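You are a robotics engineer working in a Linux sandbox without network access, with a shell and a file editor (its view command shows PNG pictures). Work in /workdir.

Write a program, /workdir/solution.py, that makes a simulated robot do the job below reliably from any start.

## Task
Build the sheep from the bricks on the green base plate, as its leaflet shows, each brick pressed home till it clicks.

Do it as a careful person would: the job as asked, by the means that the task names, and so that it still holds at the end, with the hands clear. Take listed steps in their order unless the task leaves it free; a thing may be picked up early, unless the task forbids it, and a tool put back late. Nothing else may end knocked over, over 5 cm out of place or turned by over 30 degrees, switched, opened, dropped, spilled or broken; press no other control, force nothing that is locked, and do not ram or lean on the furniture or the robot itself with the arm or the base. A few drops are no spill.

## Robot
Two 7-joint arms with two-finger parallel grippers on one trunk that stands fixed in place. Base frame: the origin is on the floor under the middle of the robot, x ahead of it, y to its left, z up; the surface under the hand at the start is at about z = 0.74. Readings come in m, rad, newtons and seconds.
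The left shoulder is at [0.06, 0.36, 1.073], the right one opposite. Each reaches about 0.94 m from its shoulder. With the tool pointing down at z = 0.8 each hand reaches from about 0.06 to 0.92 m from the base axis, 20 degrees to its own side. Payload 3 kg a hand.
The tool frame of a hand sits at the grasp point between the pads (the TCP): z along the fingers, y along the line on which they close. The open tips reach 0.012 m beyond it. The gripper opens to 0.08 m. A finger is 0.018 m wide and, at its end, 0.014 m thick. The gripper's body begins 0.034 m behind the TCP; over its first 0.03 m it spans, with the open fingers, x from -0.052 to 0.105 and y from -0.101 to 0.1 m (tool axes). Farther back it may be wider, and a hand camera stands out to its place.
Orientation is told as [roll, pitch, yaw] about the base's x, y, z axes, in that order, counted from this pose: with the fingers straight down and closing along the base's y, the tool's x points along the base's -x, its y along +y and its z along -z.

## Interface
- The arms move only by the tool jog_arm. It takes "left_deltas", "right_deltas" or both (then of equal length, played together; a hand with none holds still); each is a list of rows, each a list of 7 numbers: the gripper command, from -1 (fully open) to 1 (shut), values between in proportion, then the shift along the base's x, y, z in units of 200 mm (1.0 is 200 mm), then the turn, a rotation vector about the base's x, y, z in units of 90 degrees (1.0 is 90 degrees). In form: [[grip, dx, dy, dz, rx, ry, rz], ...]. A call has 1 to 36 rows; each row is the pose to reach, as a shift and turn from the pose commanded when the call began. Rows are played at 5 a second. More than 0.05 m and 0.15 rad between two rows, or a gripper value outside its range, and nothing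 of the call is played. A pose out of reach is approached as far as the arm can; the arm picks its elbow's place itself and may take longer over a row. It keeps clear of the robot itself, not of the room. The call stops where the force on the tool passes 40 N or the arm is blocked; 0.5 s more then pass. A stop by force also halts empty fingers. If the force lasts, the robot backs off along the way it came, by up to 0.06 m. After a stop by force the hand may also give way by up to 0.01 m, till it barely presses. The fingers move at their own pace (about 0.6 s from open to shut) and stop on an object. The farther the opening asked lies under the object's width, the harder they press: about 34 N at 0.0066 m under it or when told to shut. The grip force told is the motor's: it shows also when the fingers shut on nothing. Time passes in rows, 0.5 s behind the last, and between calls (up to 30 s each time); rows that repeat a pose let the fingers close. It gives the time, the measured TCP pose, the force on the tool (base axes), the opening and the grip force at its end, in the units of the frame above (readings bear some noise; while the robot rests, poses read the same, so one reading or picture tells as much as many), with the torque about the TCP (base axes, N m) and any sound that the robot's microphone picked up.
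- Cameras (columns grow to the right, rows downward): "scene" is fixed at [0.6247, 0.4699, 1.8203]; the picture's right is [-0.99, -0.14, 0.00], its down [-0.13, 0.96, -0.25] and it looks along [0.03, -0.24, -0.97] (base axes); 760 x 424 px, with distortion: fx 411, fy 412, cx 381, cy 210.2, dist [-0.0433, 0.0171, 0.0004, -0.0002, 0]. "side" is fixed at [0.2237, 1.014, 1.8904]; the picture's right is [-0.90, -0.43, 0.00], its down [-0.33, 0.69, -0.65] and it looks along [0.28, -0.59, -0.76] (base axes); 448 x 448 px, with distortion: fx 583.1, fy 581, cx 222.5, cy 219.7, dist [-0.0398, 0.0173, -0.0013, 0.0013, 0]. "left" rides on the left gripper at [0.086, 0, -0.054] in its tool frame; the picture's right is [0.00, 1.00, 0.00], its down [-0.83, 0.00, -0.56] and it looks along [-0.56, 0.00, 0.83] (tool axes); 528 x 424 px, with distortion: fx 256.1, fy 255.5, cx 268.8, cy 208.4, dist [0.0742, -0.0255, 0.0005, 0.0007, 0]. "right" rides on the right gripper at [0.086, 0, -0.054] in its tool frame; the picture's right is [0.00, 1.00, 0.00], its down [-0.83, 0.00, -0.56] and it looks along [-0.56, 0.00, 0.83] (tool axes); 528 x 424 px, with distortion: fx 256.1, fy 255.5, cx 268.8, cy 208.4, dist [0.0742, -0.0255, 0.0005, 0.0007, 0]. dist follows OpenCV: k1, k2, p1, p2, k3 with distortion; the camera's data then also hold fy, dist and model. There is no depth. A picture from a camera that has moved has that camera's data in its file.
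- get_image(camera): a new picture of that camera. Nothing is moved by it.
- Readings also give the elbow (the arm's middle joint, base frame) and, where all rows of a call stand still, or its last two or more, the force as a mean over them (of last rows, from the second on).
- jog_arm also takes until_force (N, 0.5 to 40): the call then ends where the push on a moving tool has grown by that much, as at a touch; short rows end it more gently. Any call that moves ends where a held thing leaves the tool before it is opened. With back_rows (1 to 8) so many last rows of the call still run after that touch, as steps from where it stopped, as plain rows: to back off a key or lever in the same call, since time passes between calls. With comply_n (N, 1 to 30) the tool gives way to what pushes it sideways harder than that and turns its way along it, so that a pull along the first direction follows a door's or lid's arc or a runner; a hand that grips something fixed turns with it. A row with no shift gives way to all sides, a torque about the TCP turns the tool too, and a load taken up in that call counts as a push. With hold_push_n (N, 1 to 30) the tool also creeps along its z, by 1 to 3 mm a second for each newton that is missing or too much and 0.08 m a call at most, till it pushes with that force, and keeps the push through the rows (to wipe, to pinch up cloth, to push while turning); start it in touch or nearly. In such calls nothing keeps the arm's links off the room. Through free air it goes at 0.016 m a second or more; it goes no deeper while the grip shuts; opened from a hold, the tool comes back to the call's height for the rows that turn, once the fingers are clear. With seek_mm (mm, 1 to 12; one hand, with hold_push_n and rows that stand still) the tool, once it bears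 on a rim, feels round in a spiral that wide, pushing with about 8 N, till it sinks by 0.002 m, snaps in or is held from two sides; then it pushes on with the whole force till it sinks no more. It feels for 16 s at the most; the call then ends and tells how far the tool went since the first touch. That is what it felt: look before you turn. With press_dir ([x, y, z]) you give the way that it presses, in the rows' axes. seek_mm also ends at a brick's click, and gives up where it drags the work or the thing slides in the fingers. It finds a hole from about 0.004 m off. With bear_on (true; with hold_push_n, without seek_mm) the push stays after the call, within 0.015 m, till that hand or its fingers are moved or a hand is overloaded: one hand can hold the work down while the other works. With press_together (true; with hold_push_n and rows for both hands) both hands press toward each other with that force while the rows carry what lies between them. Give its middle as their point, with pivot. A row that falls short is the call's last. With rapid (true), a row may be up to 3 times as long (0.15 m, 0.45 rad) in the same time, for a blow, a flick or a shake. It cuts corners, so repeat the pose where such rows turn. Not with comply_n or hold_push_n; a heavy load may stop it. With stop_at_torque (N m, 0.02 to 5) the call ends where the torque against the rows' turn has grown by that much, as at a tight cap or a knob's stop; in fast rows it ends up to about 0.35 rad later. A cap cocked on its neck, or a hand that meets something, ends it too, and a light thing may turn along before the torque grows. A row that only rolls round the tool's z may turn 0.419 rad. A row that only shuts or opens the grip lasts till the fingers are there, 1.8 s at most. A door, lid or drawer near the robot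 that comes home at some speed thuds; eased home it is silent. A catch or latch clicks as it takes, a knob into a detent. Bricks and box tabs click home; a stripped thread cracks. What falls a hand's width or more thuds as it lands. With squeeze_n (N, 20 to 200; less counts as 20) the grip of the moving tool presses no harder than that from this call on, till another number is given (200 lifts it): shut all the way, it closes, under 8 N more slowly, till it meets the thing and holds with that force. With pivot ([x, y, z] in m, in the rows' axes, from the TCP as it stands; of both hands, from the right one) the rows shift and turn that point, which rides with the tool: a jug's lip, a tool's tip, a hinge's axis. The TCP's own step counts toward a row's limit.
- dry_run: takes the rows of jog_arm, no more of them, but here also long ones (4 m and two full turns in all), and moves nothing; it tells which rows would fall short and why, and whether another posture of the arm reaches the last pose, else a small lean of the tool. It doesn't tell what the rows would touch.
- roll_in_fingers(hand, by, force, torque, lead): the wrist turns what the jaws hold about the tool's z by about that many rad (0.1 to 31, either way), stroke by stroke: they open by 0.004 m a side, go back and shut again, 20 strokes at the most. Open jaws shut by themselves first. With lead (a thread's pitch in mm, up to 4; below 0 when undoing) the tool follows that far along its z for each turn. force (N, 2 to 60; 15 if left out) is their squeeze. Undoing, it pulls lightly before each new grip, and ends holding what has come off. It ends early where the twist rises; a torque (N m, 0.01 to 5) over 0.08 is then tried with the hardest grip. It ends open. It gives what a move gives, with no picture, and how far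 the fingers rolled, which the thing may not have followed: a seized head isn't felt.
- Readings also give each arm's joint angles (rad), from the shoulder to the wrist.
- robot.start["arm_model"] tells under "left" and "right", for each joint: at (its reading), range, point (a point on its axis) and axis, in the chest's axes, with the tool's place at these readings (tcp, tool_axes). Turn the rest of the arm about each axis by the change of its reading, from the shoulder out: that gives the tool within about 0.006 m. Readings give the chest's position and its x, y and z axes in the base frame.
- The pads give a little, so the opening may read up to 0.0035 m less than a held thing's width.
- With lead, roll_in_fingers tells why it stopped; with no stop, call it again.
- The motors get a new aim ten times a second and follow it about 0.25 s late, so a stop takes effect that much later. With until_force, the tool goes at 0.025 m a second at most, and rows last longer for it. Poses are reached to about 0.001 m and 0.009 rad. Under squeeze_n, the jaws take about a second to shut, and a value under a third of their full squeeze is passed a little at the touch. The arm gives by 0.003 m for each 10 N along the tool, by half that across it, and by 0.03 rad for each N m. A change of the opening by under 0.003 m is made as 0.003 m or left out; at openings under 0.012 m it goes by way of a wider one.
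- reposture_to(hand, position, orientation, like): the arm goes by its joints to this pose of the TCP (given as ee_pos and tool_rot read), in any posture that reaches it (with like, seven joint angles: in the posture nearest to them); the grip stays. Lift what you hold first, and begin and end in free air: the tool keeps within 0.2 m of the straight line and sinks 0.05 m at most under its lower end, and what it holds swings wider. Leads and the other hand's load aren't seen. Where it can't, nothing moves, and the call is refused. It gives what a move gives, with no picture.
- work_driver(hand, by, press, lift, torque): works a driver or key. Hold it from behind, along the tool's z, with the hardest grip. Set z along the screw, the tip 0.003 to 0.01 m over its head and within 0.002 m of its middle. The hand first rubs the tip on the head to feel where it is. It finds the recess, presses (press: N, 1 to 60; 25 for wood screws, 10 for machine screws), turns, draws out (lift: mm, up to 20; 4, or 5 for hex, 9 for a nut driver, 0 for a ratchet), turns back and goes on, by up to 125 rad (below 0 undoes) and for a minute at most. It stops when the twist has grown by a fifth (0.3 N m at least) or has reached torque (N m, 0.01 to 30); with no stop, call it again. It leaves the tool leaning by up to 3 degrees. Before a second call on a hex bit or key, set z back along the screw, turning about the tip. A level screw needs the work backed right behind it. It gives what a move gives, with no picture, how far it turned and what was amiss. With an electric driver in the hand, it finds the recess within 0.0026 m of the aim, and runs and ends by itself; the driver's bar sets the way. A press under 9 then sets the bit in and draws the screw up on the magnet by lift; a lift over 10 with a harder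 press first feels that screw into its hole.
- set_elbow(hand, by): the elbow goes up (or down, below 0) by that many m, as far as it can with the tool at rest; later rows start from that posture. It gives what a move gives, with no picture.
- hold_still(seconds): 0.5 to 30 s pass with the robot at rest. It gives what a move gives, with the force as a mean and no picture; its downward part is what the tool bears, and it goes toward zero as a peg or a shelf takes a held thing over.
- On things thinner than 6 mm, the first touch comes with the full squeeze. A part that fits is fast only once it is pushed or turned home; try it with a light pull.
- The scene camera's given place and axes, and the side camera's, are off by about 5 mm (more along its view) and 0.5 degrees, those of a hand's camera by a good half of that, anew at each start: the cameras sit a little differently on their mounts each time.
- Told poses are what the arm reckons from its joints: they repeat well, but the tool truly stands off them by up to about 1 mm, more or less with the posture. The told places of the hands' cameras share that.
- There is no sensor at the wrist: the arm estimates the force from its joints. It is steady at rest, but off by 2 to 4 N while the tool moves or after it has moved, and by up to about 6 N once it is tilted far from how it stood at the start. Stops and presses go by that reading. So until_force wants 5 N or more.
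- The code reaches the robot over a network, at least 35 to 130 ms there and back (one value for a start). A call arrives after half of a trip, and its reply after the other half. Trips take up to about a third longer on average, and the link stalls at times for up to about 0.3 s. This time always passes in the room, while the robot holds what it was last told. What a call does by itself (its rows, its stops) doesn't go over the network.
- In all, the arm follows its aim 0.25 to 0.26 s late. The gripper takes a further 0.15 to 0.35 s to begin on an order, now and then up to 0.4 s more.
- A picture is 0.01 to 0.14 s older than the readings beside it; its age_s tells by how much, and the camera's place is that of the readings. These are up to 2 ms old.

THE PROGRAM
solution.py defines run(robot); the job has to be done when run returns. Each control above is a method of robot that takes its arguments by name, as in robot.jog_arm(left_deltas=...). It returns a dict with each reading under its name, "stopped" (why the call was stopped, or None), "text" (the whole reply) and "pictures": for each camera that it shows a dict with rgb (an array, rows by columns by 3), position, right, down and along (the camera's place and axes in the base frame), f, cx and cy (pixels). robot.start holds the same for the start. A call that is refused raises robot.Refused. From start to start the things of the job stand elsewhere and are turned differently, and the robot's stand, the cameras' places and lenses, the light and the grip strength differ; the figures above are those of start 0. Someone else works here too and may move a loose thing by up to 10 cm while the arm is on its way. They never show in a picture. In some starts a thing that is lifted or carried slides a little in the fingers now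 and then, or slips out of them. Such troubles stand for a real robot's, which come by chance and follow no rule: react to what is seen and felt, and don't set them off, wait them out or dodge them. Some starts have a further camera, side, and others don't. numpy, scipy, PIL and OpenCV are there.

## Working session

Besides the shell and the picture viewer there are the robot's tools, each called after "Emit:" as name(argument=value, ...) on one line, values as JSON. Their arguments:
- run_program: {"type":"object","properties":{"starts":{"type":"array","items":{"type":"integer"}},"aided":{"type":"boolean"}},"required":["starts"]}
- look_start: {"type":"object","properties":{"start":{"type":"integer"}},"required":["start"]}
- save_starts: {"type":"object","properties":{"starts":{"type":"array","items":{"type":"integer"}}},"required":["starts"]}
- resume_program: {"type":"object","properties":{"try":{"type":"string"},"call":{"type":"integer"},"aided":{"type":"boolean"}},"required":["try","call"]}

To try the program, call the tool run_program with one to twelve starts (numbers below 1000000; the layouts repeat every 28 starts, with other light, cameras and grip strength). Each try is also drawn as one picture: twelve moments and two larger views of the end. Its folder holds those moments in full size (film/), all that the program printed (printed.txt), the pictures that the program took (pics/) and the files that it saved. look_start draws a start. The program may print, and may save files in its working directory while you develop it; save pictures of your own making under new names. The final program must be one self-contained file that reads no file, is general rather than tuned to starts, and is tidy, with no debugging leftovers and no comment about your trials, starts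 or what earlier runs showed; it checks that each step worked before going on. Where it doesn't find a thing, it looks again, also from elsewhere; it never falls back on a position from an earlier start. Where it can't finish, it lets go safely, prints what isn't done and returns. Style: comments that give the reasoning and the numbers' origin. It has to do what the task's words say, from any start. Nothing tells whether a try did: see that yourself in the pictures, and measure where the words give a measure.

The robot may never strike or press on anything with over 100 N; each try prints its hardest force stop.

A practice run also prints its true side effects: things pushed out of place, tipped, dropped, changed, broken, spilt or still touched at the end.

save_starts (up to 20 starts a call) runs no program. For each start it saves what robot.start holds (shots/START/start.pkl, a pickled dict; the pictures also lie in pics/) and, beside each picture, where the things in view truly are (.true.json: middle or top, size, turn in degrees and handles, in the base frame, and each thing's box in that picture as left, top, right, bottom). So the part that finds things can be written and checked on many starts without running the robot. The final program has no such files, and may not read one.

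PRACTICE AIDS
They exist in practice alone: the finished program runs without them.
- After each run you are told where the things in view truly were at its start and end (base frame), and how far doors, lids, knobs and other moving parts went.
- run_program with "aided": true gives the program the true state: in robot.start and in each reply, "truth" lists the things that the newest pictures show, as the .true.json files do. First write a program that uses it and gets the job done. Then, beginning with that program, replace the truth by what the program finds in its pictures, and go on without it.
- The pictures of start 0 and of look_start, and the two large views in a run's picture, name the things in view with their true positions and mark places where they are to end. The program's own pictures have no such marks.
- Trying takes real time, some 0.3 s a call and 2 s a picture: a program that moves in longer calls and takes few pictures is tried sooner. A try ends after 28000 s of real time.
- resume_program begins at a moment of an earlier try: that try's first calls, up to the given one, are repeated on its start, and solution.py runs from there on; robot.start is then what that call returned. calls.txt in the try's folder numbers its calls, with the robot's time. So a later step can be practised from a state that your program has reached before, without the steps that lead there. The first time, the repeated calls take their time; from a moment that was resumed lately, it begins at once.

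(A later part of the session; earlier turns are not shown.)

View /workdir/pics/a.png

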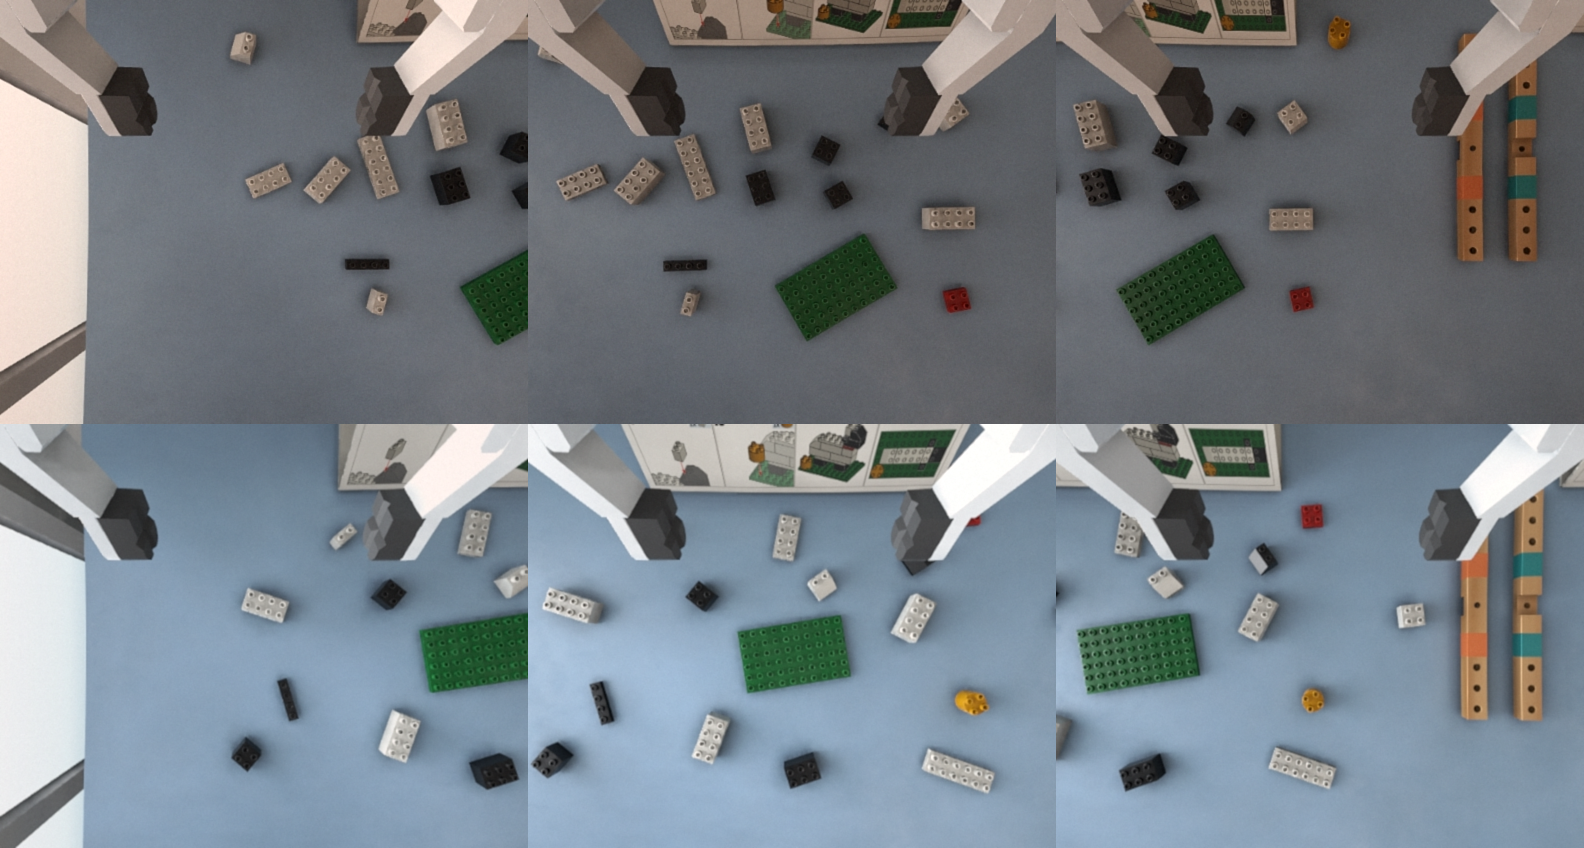

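View /workdir/pics/b.png

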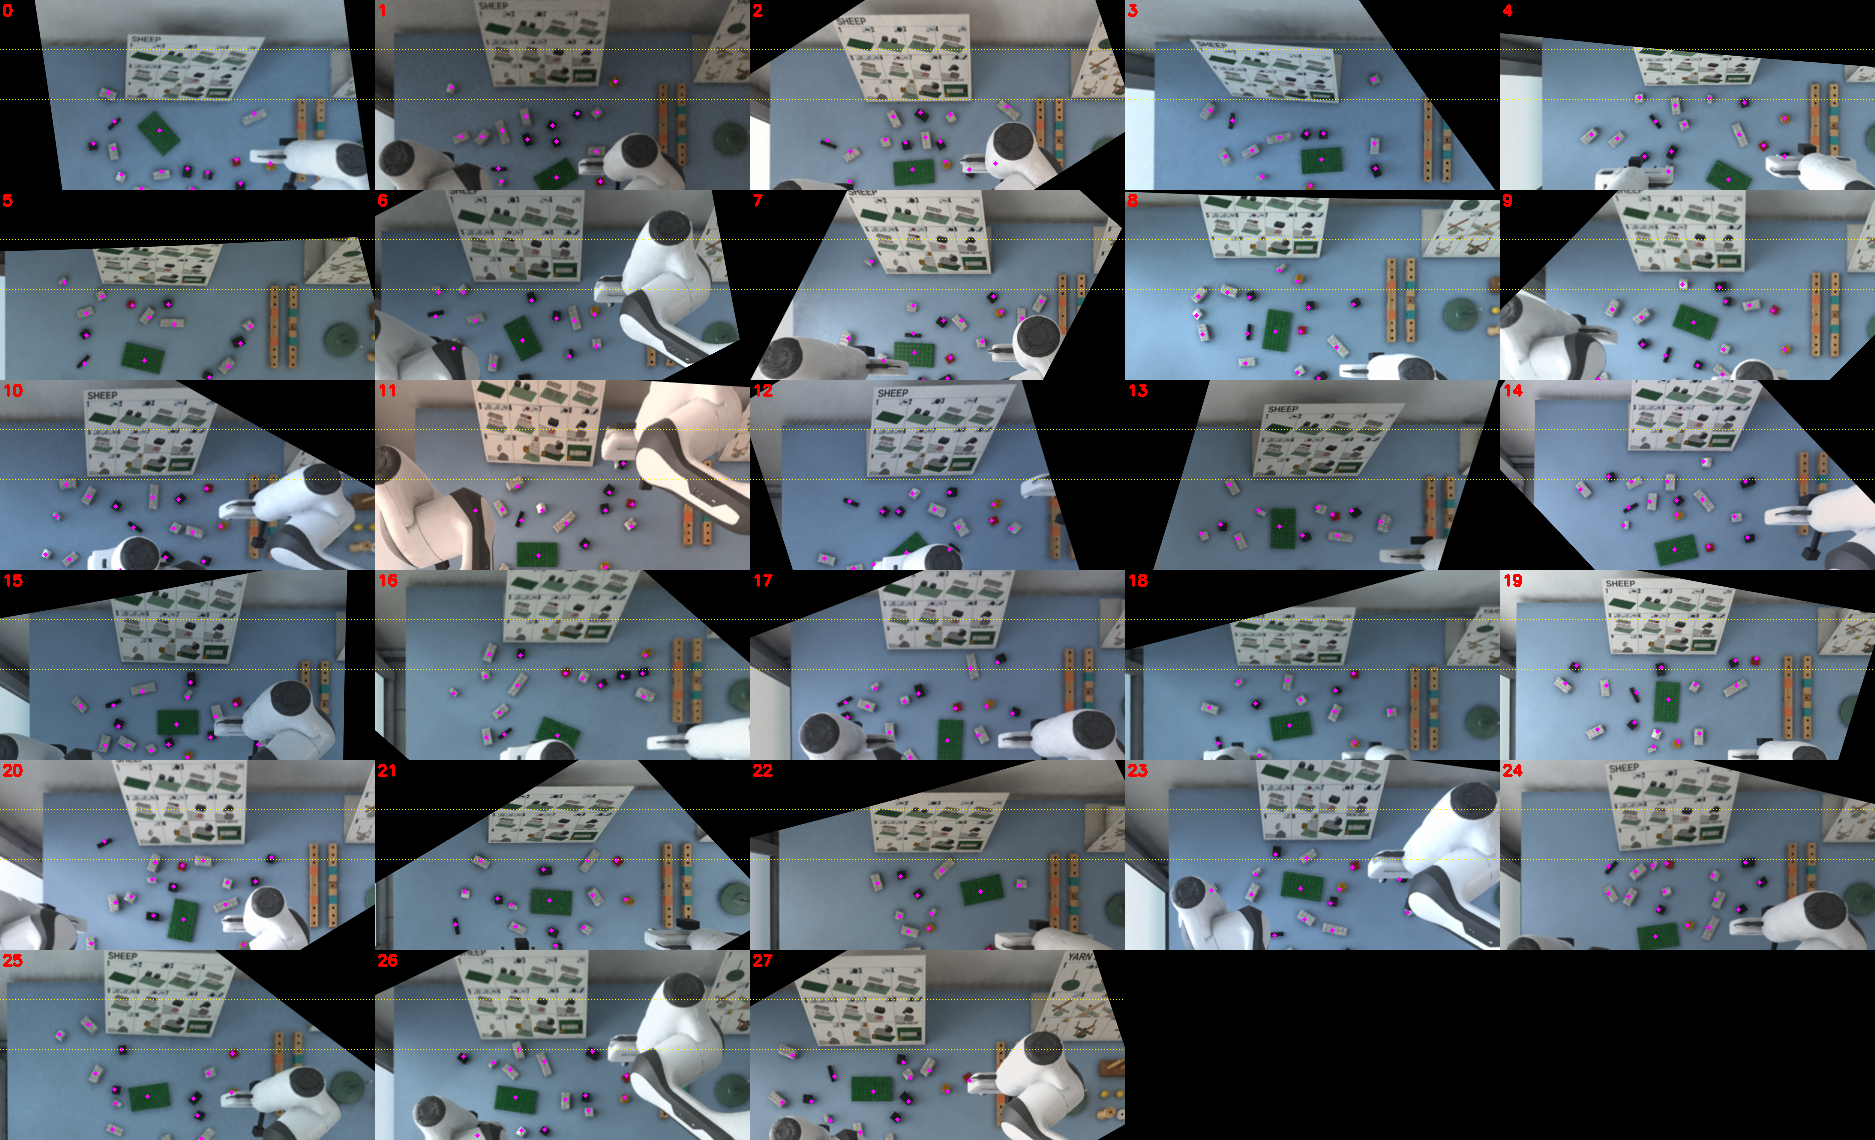

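```bash
cd /workdir && ls && cat src/a_geom.py
```

```text
build.sh
dev.py
kin.py
main.py
mont.py
pics
runs
shots
solution.py
src
start0
t_cal.py
util.py
viz.py
import itertools

import cv2
import numpy as np
from scipy.spatial import ConvexHull
from scipy.spatial.transform import Rotation

# ----------------------------------------------------------------------------
# Frames (4 x 4 matrices; metres and radians throughout)
# ----------------------------------------------------------------------------


def frame(xyz=(0, 0, 0), turn=(0, 0, 0)):
    """A frame from its origin and a rotation vector."""
    t = np.eye(4)
    t[:3, :3] = cv2.Rodrigues(np.array(turn, float))[0]
    t[:3, 3] = xyz
    return t


def flat(x, y, z, yaw):
    return frame((x, y, z), (0, 0, yaw))


def inverse(t):
    r = np.eye(4)
    r[:3, :3] = t[:3, :3].T
    r[:3, 3] = -t[:3, :3].T @ t[:3, 3]
    return r


def apply(t, points):
    return np.asarray(points) @ t[:3, :3].T + t[:3, 3]


def rotvec(t):
    return Rotation.from_matrix(t[:3, :3]).as_rotvec()


def yaw_of(t):
    return np.arctan2(t[1, 0], t[0, 0])


def wrap(angle, period=2 * np.pi):
    return (angle + period / 2) % period - period / 2


def raised(t, height):
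    return frame((0, 0, height)) @ t


def box(x, y, z):
    """Corners of a box from its (low, high) extents."""
    return np.array(list(itertools.product(x, y, z)), float)


class Solid:
    """A convex body: its corners and the planes that bound it."""

    def __init__(self, corners, planes=None):
        self.corners = np.asarray(corners, float)
        if planes is None:
            planes = np.unique(ConvexHull(self.corners).equations.round(7), axis=0)
        self.planes = planes

    def moved(self, t):
        return Solid(apply(t, self.corners), self.planes @ inverse(t))

    def gap(self, points):
        """How far each point lies outside (a lower bound; below 0 inside)."""
        return (points @ self.planes[:, :3].T + self.planes[:, 3]).max(axis=1)

    def hides(self, points, eye, margin):
        """Which points the body, grown by margin, hides from the eye."""
        out = points @ self.planes[:, :3].T + self.planes[:, 3] - margin
        rate = (eye - points) @ self.planes[:, :3].T
        cross = -out / np.where(np.abs(rate) < 1e-12, 1e-12, rate)
        enter = np.where(rate < 0, cross, 0).max(axis=1)
        leave = np.where(rate >= 0, cross, 1).min(axis=1)
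        return np.maximum(enter, 0) < leave


# ----------------------------------------------------------------------------
# The bricks
# ----------------------------------------------------------------------------

PITCH = 0.016         # from stud to stud
LAYER = 0.0064        # a plate's height; a brick has three
PLAY = 0.0001         # a wall stands this far inside the stud grid
STUD_HEIGHT = 0.0044
STUD_RADIUS = 0.0047
HOLE_RADIUS = 0.0030
SLOPE_LIP = 0.0036    # the upright strip at the foot of a slope


class Model:
    """Bodies, studs and the edges a camera can see, in a frame of their own.

    Each row of edges is one sample: its point, its tangent, and 1 if it lies on
    the rim of a stud's hole.
    """

    def __init__(self, solids, studs, edges):
        self.solids, self.studs, self.edges = solids, studs, edges

    def moved(self, t):
        edges = np.c_[apply(t, self.edges[:, :3]), self.edges[:, 3:6] @ t[:3, :3].T, self.edges[:, 6]]
        return Model([s.moved(t) for s in self.solids], apply(t, self.studs), edges)

    def __add__(self, other):
        return Model(self.solids + other.solids, np.vstack([self.studs, other.studs]),
                     np.vstack([self.edges, other.edges]))

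    def seen_edges(self, eye, blockers=()):
        """The edge samples in sight of the eye; blockers are other solids."""
        edges = self.edges
        for solids, margin in ((self.solids, -0.00015), (blockers, 0.0005)):
            for solid in solids:
                edges = edges[~solid.hides(edges[:, :3], eye, margin)]
        # A stud hides a point if the line of sight passes it below its top.
        sight = eye - edges[:, :3]
        if len(self.studs) and len(edges) and sight[:, 2].min() > 0:
            run = sight[:, None, :2] / sight[:, None, 2:]
            away = self.studs[None] - edges[:, None, :3]
            rise = (away[..., :2] * run).sum(-1) / np.maximum((run ** 2).sum(-1), 1e-9)
            top = away[..., 2] + STUD_HEIGHT
            rise = np.clip(rise, np.maximum(away[..., 2], 0), top)
            miss = np.linalg.norm(away[..., :2] - run * rise[..., None], axis=-1)
            edges = edges[~((miss < STUD_RADIUS + 0.0003) & (top > 0.0005)).any(axis=1)]
        return edges


def line_samples(a, b):
    """A sample each millimetre, sparing the corners, where edges meet."""
    a, b = np.array(a, float), np.array(b, float)
    length = np.linalg.norm(b - a)
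    along = np.arange(0.001, length - 0.0008, 0.001)[:, None]
    return np.c_[a + along * (b - a) / length, np.tile([*(b - a) / length, 0], (len(along), 1))]


def circle_samples(middle, radius, count, hole=False):
    angle = (np.arange(count) + 0.5) * 2 * np.pi / count
    cos, sin, zero = np.cos(angle), np.sin(angle), np.zeros(count)
    return np.c_[middle + radius * np.c_[cos, sin, zero], -sin, cos, zero, zero + hole]


class Shape:
    """A kind of brick. Its frame sits in the middle of its underside, x along
    its length; a slope falls toward +x."""

    def __init__(self, long, wide, layers, form="box"):
        self.form, self.height = form, layers * LAYER
        self.half = np.array([long, wide]) * PITCH / 2 - PLAY
        # The turn after which the shape looks the same again.
        self.period = 2 * np.pi / (1 if form == "slope" else 4 if long == wide else 2)
        (hx, hy), h = self.half, self.height
        columns = (np.arange(long) - (long - 1) / 2) * PITCH
        rows = (np.arange(wide) - (wide - 1) / 2) * PITCH
        if form == "round":
            edges = [circle_samples((0, 0, z), hx, 96) for z in (0, h)]
            corners = np.vstack([circle_samples((0, 0, z), hx, 24)[:, :3] for z in (0, h)])
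        else:
            side = [(-hx, 0), (hx, 0), (hx, h), (-hx, h)]
            if form == "slope":
                side[2:3] = [(hx, SLOPE_LIP), (0, h)]
                columns = columns[:1]
            corners = [(x, y, z) for x, z in side for y in (-hy, hy)]
            edges = [line_samples((x, -hy, z), (x, hy, z)) for x, z in side]
            for (x0, z0), (x1, z1) in zip(side, side[1:] + side[:1]):
                edges += [line_samples((x0, y, z0), (x1, y, z1)) for y in (-hy, hy)]
        studs = np.array([(x, y, h) for x in columns for y in rows])
        edges += [circle_samples(s + (0, 0, STUD_HEIGHT), HOLE_RADIUS, 16, True) for s in studs]
        self.model = Model([Solid(corners)], studs, np.vstack(edges))
        ring = np.vstack([circle_samples((0, 0, z), STUD_RADIUS, 8)[:, :3]
                          for z in (0, STUD_HEIGHT)])
        self.outlines = [self.model.solids[0].corners] + [s + ring for s in studs]
        self.hull = Solid(np.vstack(self.outlines))


BASE = ("green", "10x6 base plate")
SHAPES = {
    "10x6 base plate": Shape(10, 6, 1),
    "2x2 brick": Shape(2, 2, 3), "2x3 brick": Shape(3, 2, 3), "2x4 brick": Shape(4, 2, 3),
    "1x2 brick": Shape(2, 1, 3), "slope": Shape(2, 2, 3, "slope"),
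    "round brick": Shape(2, 2, 3, "round"), "2x2 plate": Shape(2, 2, 1),
    "2x4 plate": Shape(4, 2, 1), "2x6 plate": Shape(6, 2, 1), "1x4 plate": Shape(4, 1, 1),
}


class Step:
    """One brick of the leaflet and its seat in the base plate's frame."""

    def __init__(self, colour, shape, x, y, layer, quarter_turns=0):
        self.kind, self.shape = (colour, shape), SHAPES[shape]
        self.name = f"{colour} {shape}"
        self.seat = flat(x * PITCH, y * PITCH, (1 + layer) * LAYER, quarter_turns * np.pi / 2)


# The leaflet's steps 2 to 10, in its order (step 1 is the base plate). A brick's
# middle is counted in studs from the plate's middle, x toward the sheep's head,
# and its underside in plate heights above the plate.
SHEEP = [
    Step("black", "2x2 brick", -2, 0, 0),       # 2: hind legs
    Step("black", "2x2 brick", 2, 0, 0),        #    forelegs
    Step("white", "2x6 plate", 0, 0, 3),        # 3: belly
    Step("white", "2x4 brick", -2, 0, 4),       # 4: lower body
    Step("white", "2x4 brick", 2, 0, 4),
    Step("white", "slope", -3, 0, 7, 2),        # 5: rump, falling to the rear
    Step("white", "2x4 brick", 0, 0, 7),        #    upper body
    Step("white", "2x2 brick", 3, 0, 7),
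    Step("white", "2x4 plate", 0, 0, 10),       # 6: back
    Step("red", "2x2 plate", 3, 0, 10),         #    collar
    Step("black", "2x3 brick", 3.5, 0, 11),     # 7: head
    Step("black", "1x4 plate", 2.5, 0, 14, 1),  # 8: ears
    Step("black", "slope", 4, 0, 14),           #    face, falling to the front
    Step("white", "1x2 brick", 2.5, 0, 15, 1),  # 9: tuft
    Step("yellow", "round brick", -4, -2, 0),   # 10: on the corner by the rump
]
KINDS = sorted({step.kind for step in SHEEP}) + [BASE]


def built_model(count):
    """The base plate with the first count bricks on it."""
    model = SHAPES[BASE[1]].model
    for step in SHEEP[:count]:
        model = model + step.shape.model.moved(step.seat)
    return model


# ----------------------------------------------------------------------------
# The hand (tool axes: z along the fingers, y across the jaws, the camera at +x)
# ----------------------------------------------------------------------------

TIP = 0.012           # the fingertips reach this far beyond the tool's origin
FULL_OPENING = 0.08


def finger_solids(opening):
    """Each finger as its pad and the shank that flares out above it."""
    solids = []
    for side in (-1, 1):
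        y = side * (opening / 2 + np.array([0, 0.0145, 0.006, 0.011, 0.027]))
        solids.append(Solid(box((-0.009, 0.009), y[:2], (-0.007, TIP))))
        solids.append(Solid(np.vstack([box((-0.009, 0.009), (y[2], y[1]), (-0.006,)),
                                       box((-0.011, 0.011), y[3:], (-0.022, -0.04))])))
    return solids
```

```bash
cd /workdir && cat src/b_view.py && cat kin.py && cat dev.py && cat viz.py && cat util.py && cat build.sh
```

```text
# ----------------------------------------------------------------------------
# Pictures, and fitting models to their edges
# ----------------------------------------------------------------------------


class View:
    """A picture with its camera's frame (x right, y down, z along the view)."""

    def __init__(self, picture, correction=np.eye(4), tool=None, opening=None):
        told = np.eye(4)
        u, _, vt = np.linalg.svd(np.array([picture[k] for k in ("right", "down", "along")]).T)
        told[:3, :3], told[:3, 3] = u @ vt, picture["position"]
        self.told, self.camera = told, told @ correction
        self.focal = np.array([picture["f"], picture.get("fy", picture["f"])])
        self.centre = np.array([picture["cx"], picture["cy"]])
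        self.dist = np.array(picture.get("dist", np.zeros(5)), float)
        self.image = cv2.GaussianBlur(np.asarray(picture["rgb"], np.float32), (0, 0), 0.7)
        self.size = np.array(self.image.shape[1::-1])
        self.tool = tool
        self.fingers = [] if tool is None else [s.moved(tool) for s in finger_solids(opening)]

    @property
    def eye(self):
        return self.camera[:3, 3]

    def pixels(self, local):
        """Pixels of points given in the camera's frame (OpenCV's lens model)."""
        depth = np.maximum(local[..., 2], 1e-3)
        x, y = local[..., 0] / depth, local[..., 1] / depth
        k1, k2, p1, p2, k3 = self.dist
        # The polynomial folds back far outside the picture, so it is capped there.
        r2 = np.minimum(x * x + y * y, 2.0)
        radial = 1 + r2 * (k1 + r2 * (k2 + r2 * k3))
        bent = np.stack([x * radial + 2 * p1 * x * y + p2 * (r2 + 2 * x * x),
                         y * radial + 2 * p2 * x * y + p1 * (r2 + 2 * y * y)], axis=-1)
        return bent * self.focal + self.centre

    def project(self, points):
        return self.pixels(apply(inverse(self.camera), points))

    def inside(self, pixels, border=3):
        return ((pixels >= border) & (pixels <= self.size - 1 - border)).all(axis=-1)

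    def on_level(self, pixels, z):
        """Where the pixels' lines of sight meet the height z."""
        bent = ((np.asarray(pixels, float) - self.centre) / self.focal).reshape(-1, 1, 2)
        plain = cv2.undistortPoints(bent, np.eye(3), self.dist).reshape(-1, 2)
        rays = np.c_[plain, np.ones(len(plain))] @ self.camera[:3, :3].T
        return self.eye + rays * ((z - self.eye[2]) / np.minimum(rays[:, 2], -1e-3))[:, None]

    def edges_of(self, model, pose, blockers=()):
        """The edge samples of a model at this pose that the picture can show."""
        back = inverse(pose)
        others = [s.moved(back) for s in [*self.fingers, *blockers]]
        edges = model.seen_edges(apply(back, self.eye), others)
        return edges[self.inside(self.project(apply(pose, edges[:, :3])), 6)]

    def across(self, edges, to_camera):
        """Pixels of edge samples, and the directions across the edges there
        (outward on a circle seen from above)."""
        points, tangents = edges[:, :3], edges[:, 3:6]
        at = self.pixels(apply(to_camera, points))
        along = self.pixels(apply(to_camera, points + 1e-4 * tangents)) - at
        along /= np.maximum(np.linalg.norm(along, axis=1, keepdims=True), 1e-9)
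        return at, np.c_[-along[:, 1], along[:, 0]]

    def contrast(self, at, normals, holes, reach):
        """Offsets across each edge (pixels) and the colour's slope at them."""
        offsets = np.arange(-reach - 0.5, reach + 0.6, 0.5)
        spots = at[:, None] + normals[:, None] * offsets[:, None]
        sideways = 0.8 * np.c_[normals[:, 1], -normals[:, 0]][:, None]
        colour = sum(cv2.remap(self.image, (spots + k * sideways).astype(np.float32), None,
                               cv2.INTER_CUBIC, borderMode=cv2.BORDER_REPLICATE)
                     for k in (-1, 0, 1)) / 3
        return offsets[1:-1], steepness(colour[:, 2:] - colour[:, :-2], holes[:, None])


FAINT_EDGE = 5.0  # grey levels a pixel: some five times what the grain gives


def steepness(change, holes):
    """The size of a change of colour. A hole is darker than its rim, so there
    only a rise counts; that tells it from the stud's outer edge close by."""
    fits = (holes == 0) | (change.sum(axis=-1) > 0)
    return np.linalg.norm(change, axis=-1) * fits


def sureness(slope):
    return slope ** 2 / (slope ** 2 + FAINT_EDGE ** 2)


def edge_offsets(view, at, normals, holes, reach):
    """For each sample the offset to the clearest edge nearby, and how sure that is."""
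    offsets, slope = view.contrast(at, normals, holes, np.ceil(reach) + 0.5)
    left, mid, right = slope[:, :-2], slope[:, 1:-1], slope[:, 2:]
    peak = (mid >= left) & (mid > right)
    bend = np.minimum(left - 2 * mid + right, -1e-6)
    where = offsets[1:-1] + np.clip(0.25 * (left - right) / bend, -0.25, 0.25)
    merit = peak * np.sqrt(mid) * sureness(mid) * np.exp(-(where / reach) ** 2)
    best = np.arange(len(at)), merit.argmax(axis=1)
    return where[best], (peak * sureness(mid))[best]


def fit_edges(terms, spread, reaches=(3, 2, 1.5, 1, 1)):
    """Find the parameters that lay model edges on the edges of pictures.

    terms holds (view, edges, function from the parameters to the model's frame
    in the camera's). The parameters start at 0, and spread tells how far each
    is expected to stray from there. Gives them and the share of edge found.
    """
    spread = np.array(spread, float)
    x = np.zeros(len(spread))
    terms = [term for term in terms if len(term[1])]
    if not terms:
        return x, 0.0
    for reach in reaches:
        rows, misses, weights = [], [], []
        for view, edges, to_camera in terms:
            now = to_camera(x)
            at, normals = view.across(edges, now)
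            offset, sure = edge_offsets(view, at, normals, edges[:, 6], reach)
            row = np.zeros((len(at), len(x)))
            for k, nudge in enumerate(np.eye(len(x)) * 1e-5):
                nudged = to_camera(x + nudge)
                if not np.array_equal(nudged, now):
                    shift = view.pixels(apply(nudged, edges[:, :3])) - at
                    row[:, k] = (shift * normals).sum(axis=1) / 1e-5
            rows.append(row)
            misses.append(offset)
            weights.append(sure)
        rows, misses, weights = np.vstack(rows), np.hstack(misses), np.hstack(weights)
        change = np.zeros(len(x))
        for _ in range(6):
            # Cauchy weights shed samples that caught a wrong edge. A sample counts
            # as good to one pixel only, since its neighbours share its error.
            w = weights / (1 + ((misses - rows @ change) / (0.4 * reach)) ** 2)
            change = np.linalg.solve(rows.T @ (rows * w[:, None]) + np.diag(spread ** -2),
                                     rows.T @ (w * misses) - x / spread ** 2)
        x += change
    return x, float(np.mean(weights * np.exp(-((misses - rows @ change) / 0.7) ** 2)))


def best_pose(view, edges, poses):
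    """Of many poses of a model, the one whose edges meet the most contrast."""
    if len(edges) == 0:
        return poses[len(poses) // 2]
    edges = edges[np.random.default_rng(0).permutation(len(edges))[:400]]
    points = edges[:, :3]
    to_camera = inverse(view.camera) @ np.array(poses)
    _, normals = view.across(edges, to_camera[len(poses) // 2])
    at = view.pixels(points @ to_camera[:, :3, :3].transpose(0, 2, 1) + to_camera[:, None, :3, 3])
    ahead, behind = (cv2.remap(view.image, (at + k * normals).astype(np.float32), None,
                               cv2.INTER_LINEAR, borderMode=cv2.BORDER_REPLICATE)
                     for k in (0.7, -0.7))
    slope = steepness(ahead - behind, edges[:, 6]) / 1.4
    return poses[(slope / (slope + 2 * FAINT_EDGE)).mean(axis=1).argmax()]


def steps_within(limit, step):
    count = int(round(limit / step))
    return np.arange(-count, count + 1) * step


def fit_on_table(view, model, pose, shift=0.003, turn=0.05, blockers=()):
    """Refine the pose of a thing that lies on the table; gives it and its quality."""
    edges = view.edges_of(model, pose, blockers)
    pixel = np.linalg.norm(view.eye - pose[:3, 3]) / view.focal[0]
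    size = np.linalg.norm(model.edges[:, :2], axis=1).max()
    grid = steps_within(shift, max(pixel, shift / 8))

    def slid(start, x, y, yaw):
        t = frame(turn=(0, 0, yaw)) @ start
        t[:3, 3] = start[:3, 3] + (x, y, 0)
        return t

    turned = [slid(pose, 0, 0, yaw) for yaw in steps_within(turn, max(pixel / size, turn / 6))]
    shifts = np.zeros((len(grid) ** 2, 4, 4))
    shifts[:, :2, 3] = list(itertools.product(grid, grid))
    pose = best_pose(view, edges, (np.array(turned)[:, None] + shifts).reshape(-1, 4, 4))
    back = inverse(view.camera)
    x, quality = fit_edges([(view, view.edges_of(model, pose, blockers),
                             lambda x: back @ slid(pose, *x))], (0.005, 0.005, 0.2), (2, 1.5, 1, 1))
    return slid(pose, *x), quality
import numpy as np
from scipy.spatial.transform import Rotation as Rot
R0=np.diag([-1.,1,-1])
def rod(a,t):
    K=np.array([[0,-a[2],a[1]],[a[2],0,-a[0]],[-a[1],a[0],0]]); return np.eye(3)+np.sin(t)*K+(1-np.cos(t))*K@K
class Arm:
    def __init__(s,start,h):
        m=start['arm_model'][h]; c=np.array(start['chest position'])
        s.q0=np.array(m['at']); s.lim=np.array(m['range']); s.pt=np.array(m['point'])+c; s.ax=np.array(m['axis']); s.ax/=np.linalg.norm(s.ax,axis=1)[:,None]
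        s.p=np.array(m['tcp'])+c; s.R=np.array(m['tool_axes']).T
    def fk(s,q):
        R=np.eye(3);t=np.zeros(3);A=[];P=[]
        for i in range(7):
            a=R@s.ax[i];p=R@s.pt[i]+t;A.append(a);P.append(p)
            Q=rod(a,q[i]-s.q0[i]); R=Q@R; t=Q@(t-p)+p
        p=R@s.p+t;A=np.array(A);P=np.array(P)
        return p,R@s.R,np.vstack([np.cross(A,p-P).T,A.T]),P
    def ik(s,p,R,q=None,n=100):
        q=s.q0.copy() if q is None else np.array(q,float)
        for _ in range(n):
            a,B,J,_=s.fk(q); e=np.r_[p-a,Rot.from_matrix(R@B.T).as_rotvec()]
            if np.abs(e).max()<1e-4: break
            d=J.T@np.linalg.solve(J@J.T+1e-3*np.eye(6),e); d*=min(1,0.3/np.abs(d).max())
            q=np.clip(q+d,s.lim[:,0],s.lim[:,1])
        return q,np.linalg.norm(e[:3]),np.linalg.norm(e[3:])
import numpy as np, pickle
from scipy.spatial.transform import Rotation as Rot
R0=np.diag([-1.,1,-1])
def pose(r,h): return np.array(r[h+'_ee_pos']), Rot.from_euler('xyz',r[h+'_tool_rot']).as_matrix()@R0
def E(s,a): return Rot.from_euler(s,a,degrees=True).as_matrix()
STD={'stopped','text','clock','pictures','truth','chest position','chest axes'}
class D:
    def __init__(s,robot): s.robot=robot; s.r=robot.start; s.out=[]; s.g={'left':-1,'right':-1}; s.truth=robot.start.get('truth')
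    def show(s,tag,h='left'):
        r=s.r
        print(tag,r['clock'],r['stopped'],r[h+'_ee_pos'],r[h+'_tool_rot'],'F',r[h+'_contact_force'],'T',r[h+'_ft_torque'],'o',r[h+'_opening'],r[h+'_grip_force'],{k:v for k,v in r.items() if k not in STD and not k.startswith(('left_','right_')) and 'joints allow' not in k})
    def move(s,h,p=None,R=None,g=None,extra=1,step=0.04,tag='',**kw):
        p0,Ra=pose(s.r,h)
        if g is not None: s.g[h]=g
        d=np.zeros(3) if p is None else np.array(p)-p0; w=np.zeros(3) if R is None else Rot.from_matrix(R@Ra.T).as_rotvec()
        n=int(max(1,np.ceil(np.linalg.norm(d)/step),np.ceil(np.linalg.norm(w)/0.12)))
        rows=[[s.g[h],*(d*k/n/0.2),*(w*k/n/(np.pi/2))] for k in range(1,n+1)]
        rows+=[rows[-1]]*extra
        s.r=s.robot.jog_arm(**{h+'_deltas':rows},**kw)
        if tag: s.show(tag,h)
        return s.r
    def shot(s,c,tag=''):
        g=s.robot.get_image(camera=c); s.truth=g.get('truth'); s.out.append(dict(cam=c,pic=g['pictures'][c],r={k:v for k,v in s.r.items() if k not in('pictures','truth','text')},truth=s.truth,tag=tag))
    def save(s): pickle.dump(s.out,open('out.pkl','wb'))
import numpy as np, cv2
import main as M
def overlay(view,items,pad=14,sc=4,size=None):
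    P=[view.project(M.apply(p,view.edges_of(m,p)[:,:3])) for m,p in items]
    a=np.vstack(P); lo=np.maximum(a.min(0).astype(int)-pad,0); hi=np.minimum(a.max(0).astype(int)+pad,view.size)
    im=view.image[lo[1]:hi[1],lo[0]:hi[0]]
    if size: sc=size/max(im.shape[:2])
    im=cv2.resize((255*np.clip(im/255,0,1)**0.65).astype(np.uint8),None,fx=sc,fy=sc,interpolation=cv2.INTER_CUBIC)
    for k,p in enumerate(P):
        for u,v in ((p-lo+0.5)*sc-0.5): cv2.circle(im,(int(u*16),int(v*16)),12,[(255,0,0),(255,255,0),(0,255,255)][k%3],-1,cv2.LINE_AA,4)
    im=im[::-1,::-1]
    if size: o=np.zeros((size+2,size+2,3),np.uint8); o[:im.shape[0],:im.shape[1]]=im; im=o
    return np.ascontiguousarray(im)
def sheet(ims,cols,name='pics/a.png'):
    ims=list(ims)
    while len(ims)%cols: ims.append(np.zeros_like(ims[0]))
    cv2.imwrite(name,np.vstack([np.hstack(ims[r:r+cols]) for r in range(0,len(ims),cols)])[:,:,::-1])
NAMES={'two-by-two brick':'2x2 brick','two-by-three brick':'2x3 brick','two-by-four brick':'2x4 brick','one-by-two brick':'1x2 brick','two-by-two sloped brick':'slope','round brick':'round brick','two-by-two building plate':'2x2 plate','two-by-four building plate':'2x4 plate','two-by-six building plate':'2x6 plate','one-by-four building plate':'1x4 plate','base plate':'10x6 base plate'}
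def kind(n):
    c,r=n.split(' ',1); return (c,NAMES.get(r))
def tool_of(r,h):
    from scipy.spatial.transform import Rotation as Rot
    t=np.eye(4); t[:3,:3]=Rot.from_euler('xyz',r[h+'_tool_rot']).as_matrix()@np.diag([-1.,1,-1]); t[:3,3]=r[h+'_ee_pos']; return t
import pickle, numpy as np, cv2, json
def load(i): return pickle.load(open(f'/workdir/shots/{i}/start.pkl','rb'))
def truth(i):
    th={}
    for c in ('scene','left','right','side'):
        try: t=json.load(open(f'/workdir/shots/{i}/pics/000_{c}.true.json'))['things']
        except Exception as e: continue
        for x in t: th[(x['name'],tuple(x['centre']))]=x
    return list(th.values())
def K(p): return np.array([[p['f'],0,p['cx']],[0,p['fy'],p['cy']],[0,0,1.]])
def Rm(p): return np.array([p['right'],p['down'],p['along']],float)
def ray(p,uv):
    n=cv2.undistortPoints(np.array(uv,float).reshape(-1,1,2),K(p),np.array(p['dist'],float)).reshape(-1,2)
    return np.c_[n,np.ones(len(n))]@Rm(p)
def onz(p,uv,z):
    r=ray(p,uv); o=np.array(p['position']); return o+r*((z-o[2])/r[:,2])[:,None]
def proj(p,X):
    c=(np.array(X,float).reshape(-1,3)-p['position'])@Rm(p).T
    return cv2.projectPoints(c,np.zeros(3),np.zeros(3),K(p),np.array(p['dist'],float))[0].reshape(-1,2)
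def tri(pa,ua,pb,ub):
    a=ray(pa,ua)[0];b=ray(pb,ub)[0]
    t=np.linalg.lstsq(np.c_[a,-b],np.array(pb['position'])-pa['position'],rcond=None)[0]
    return (pa['position']+a*t[0]+pb['position']+b*t[1])/2
#!/bin/bash
cd /workdir; cat src/*.py > main.py
```

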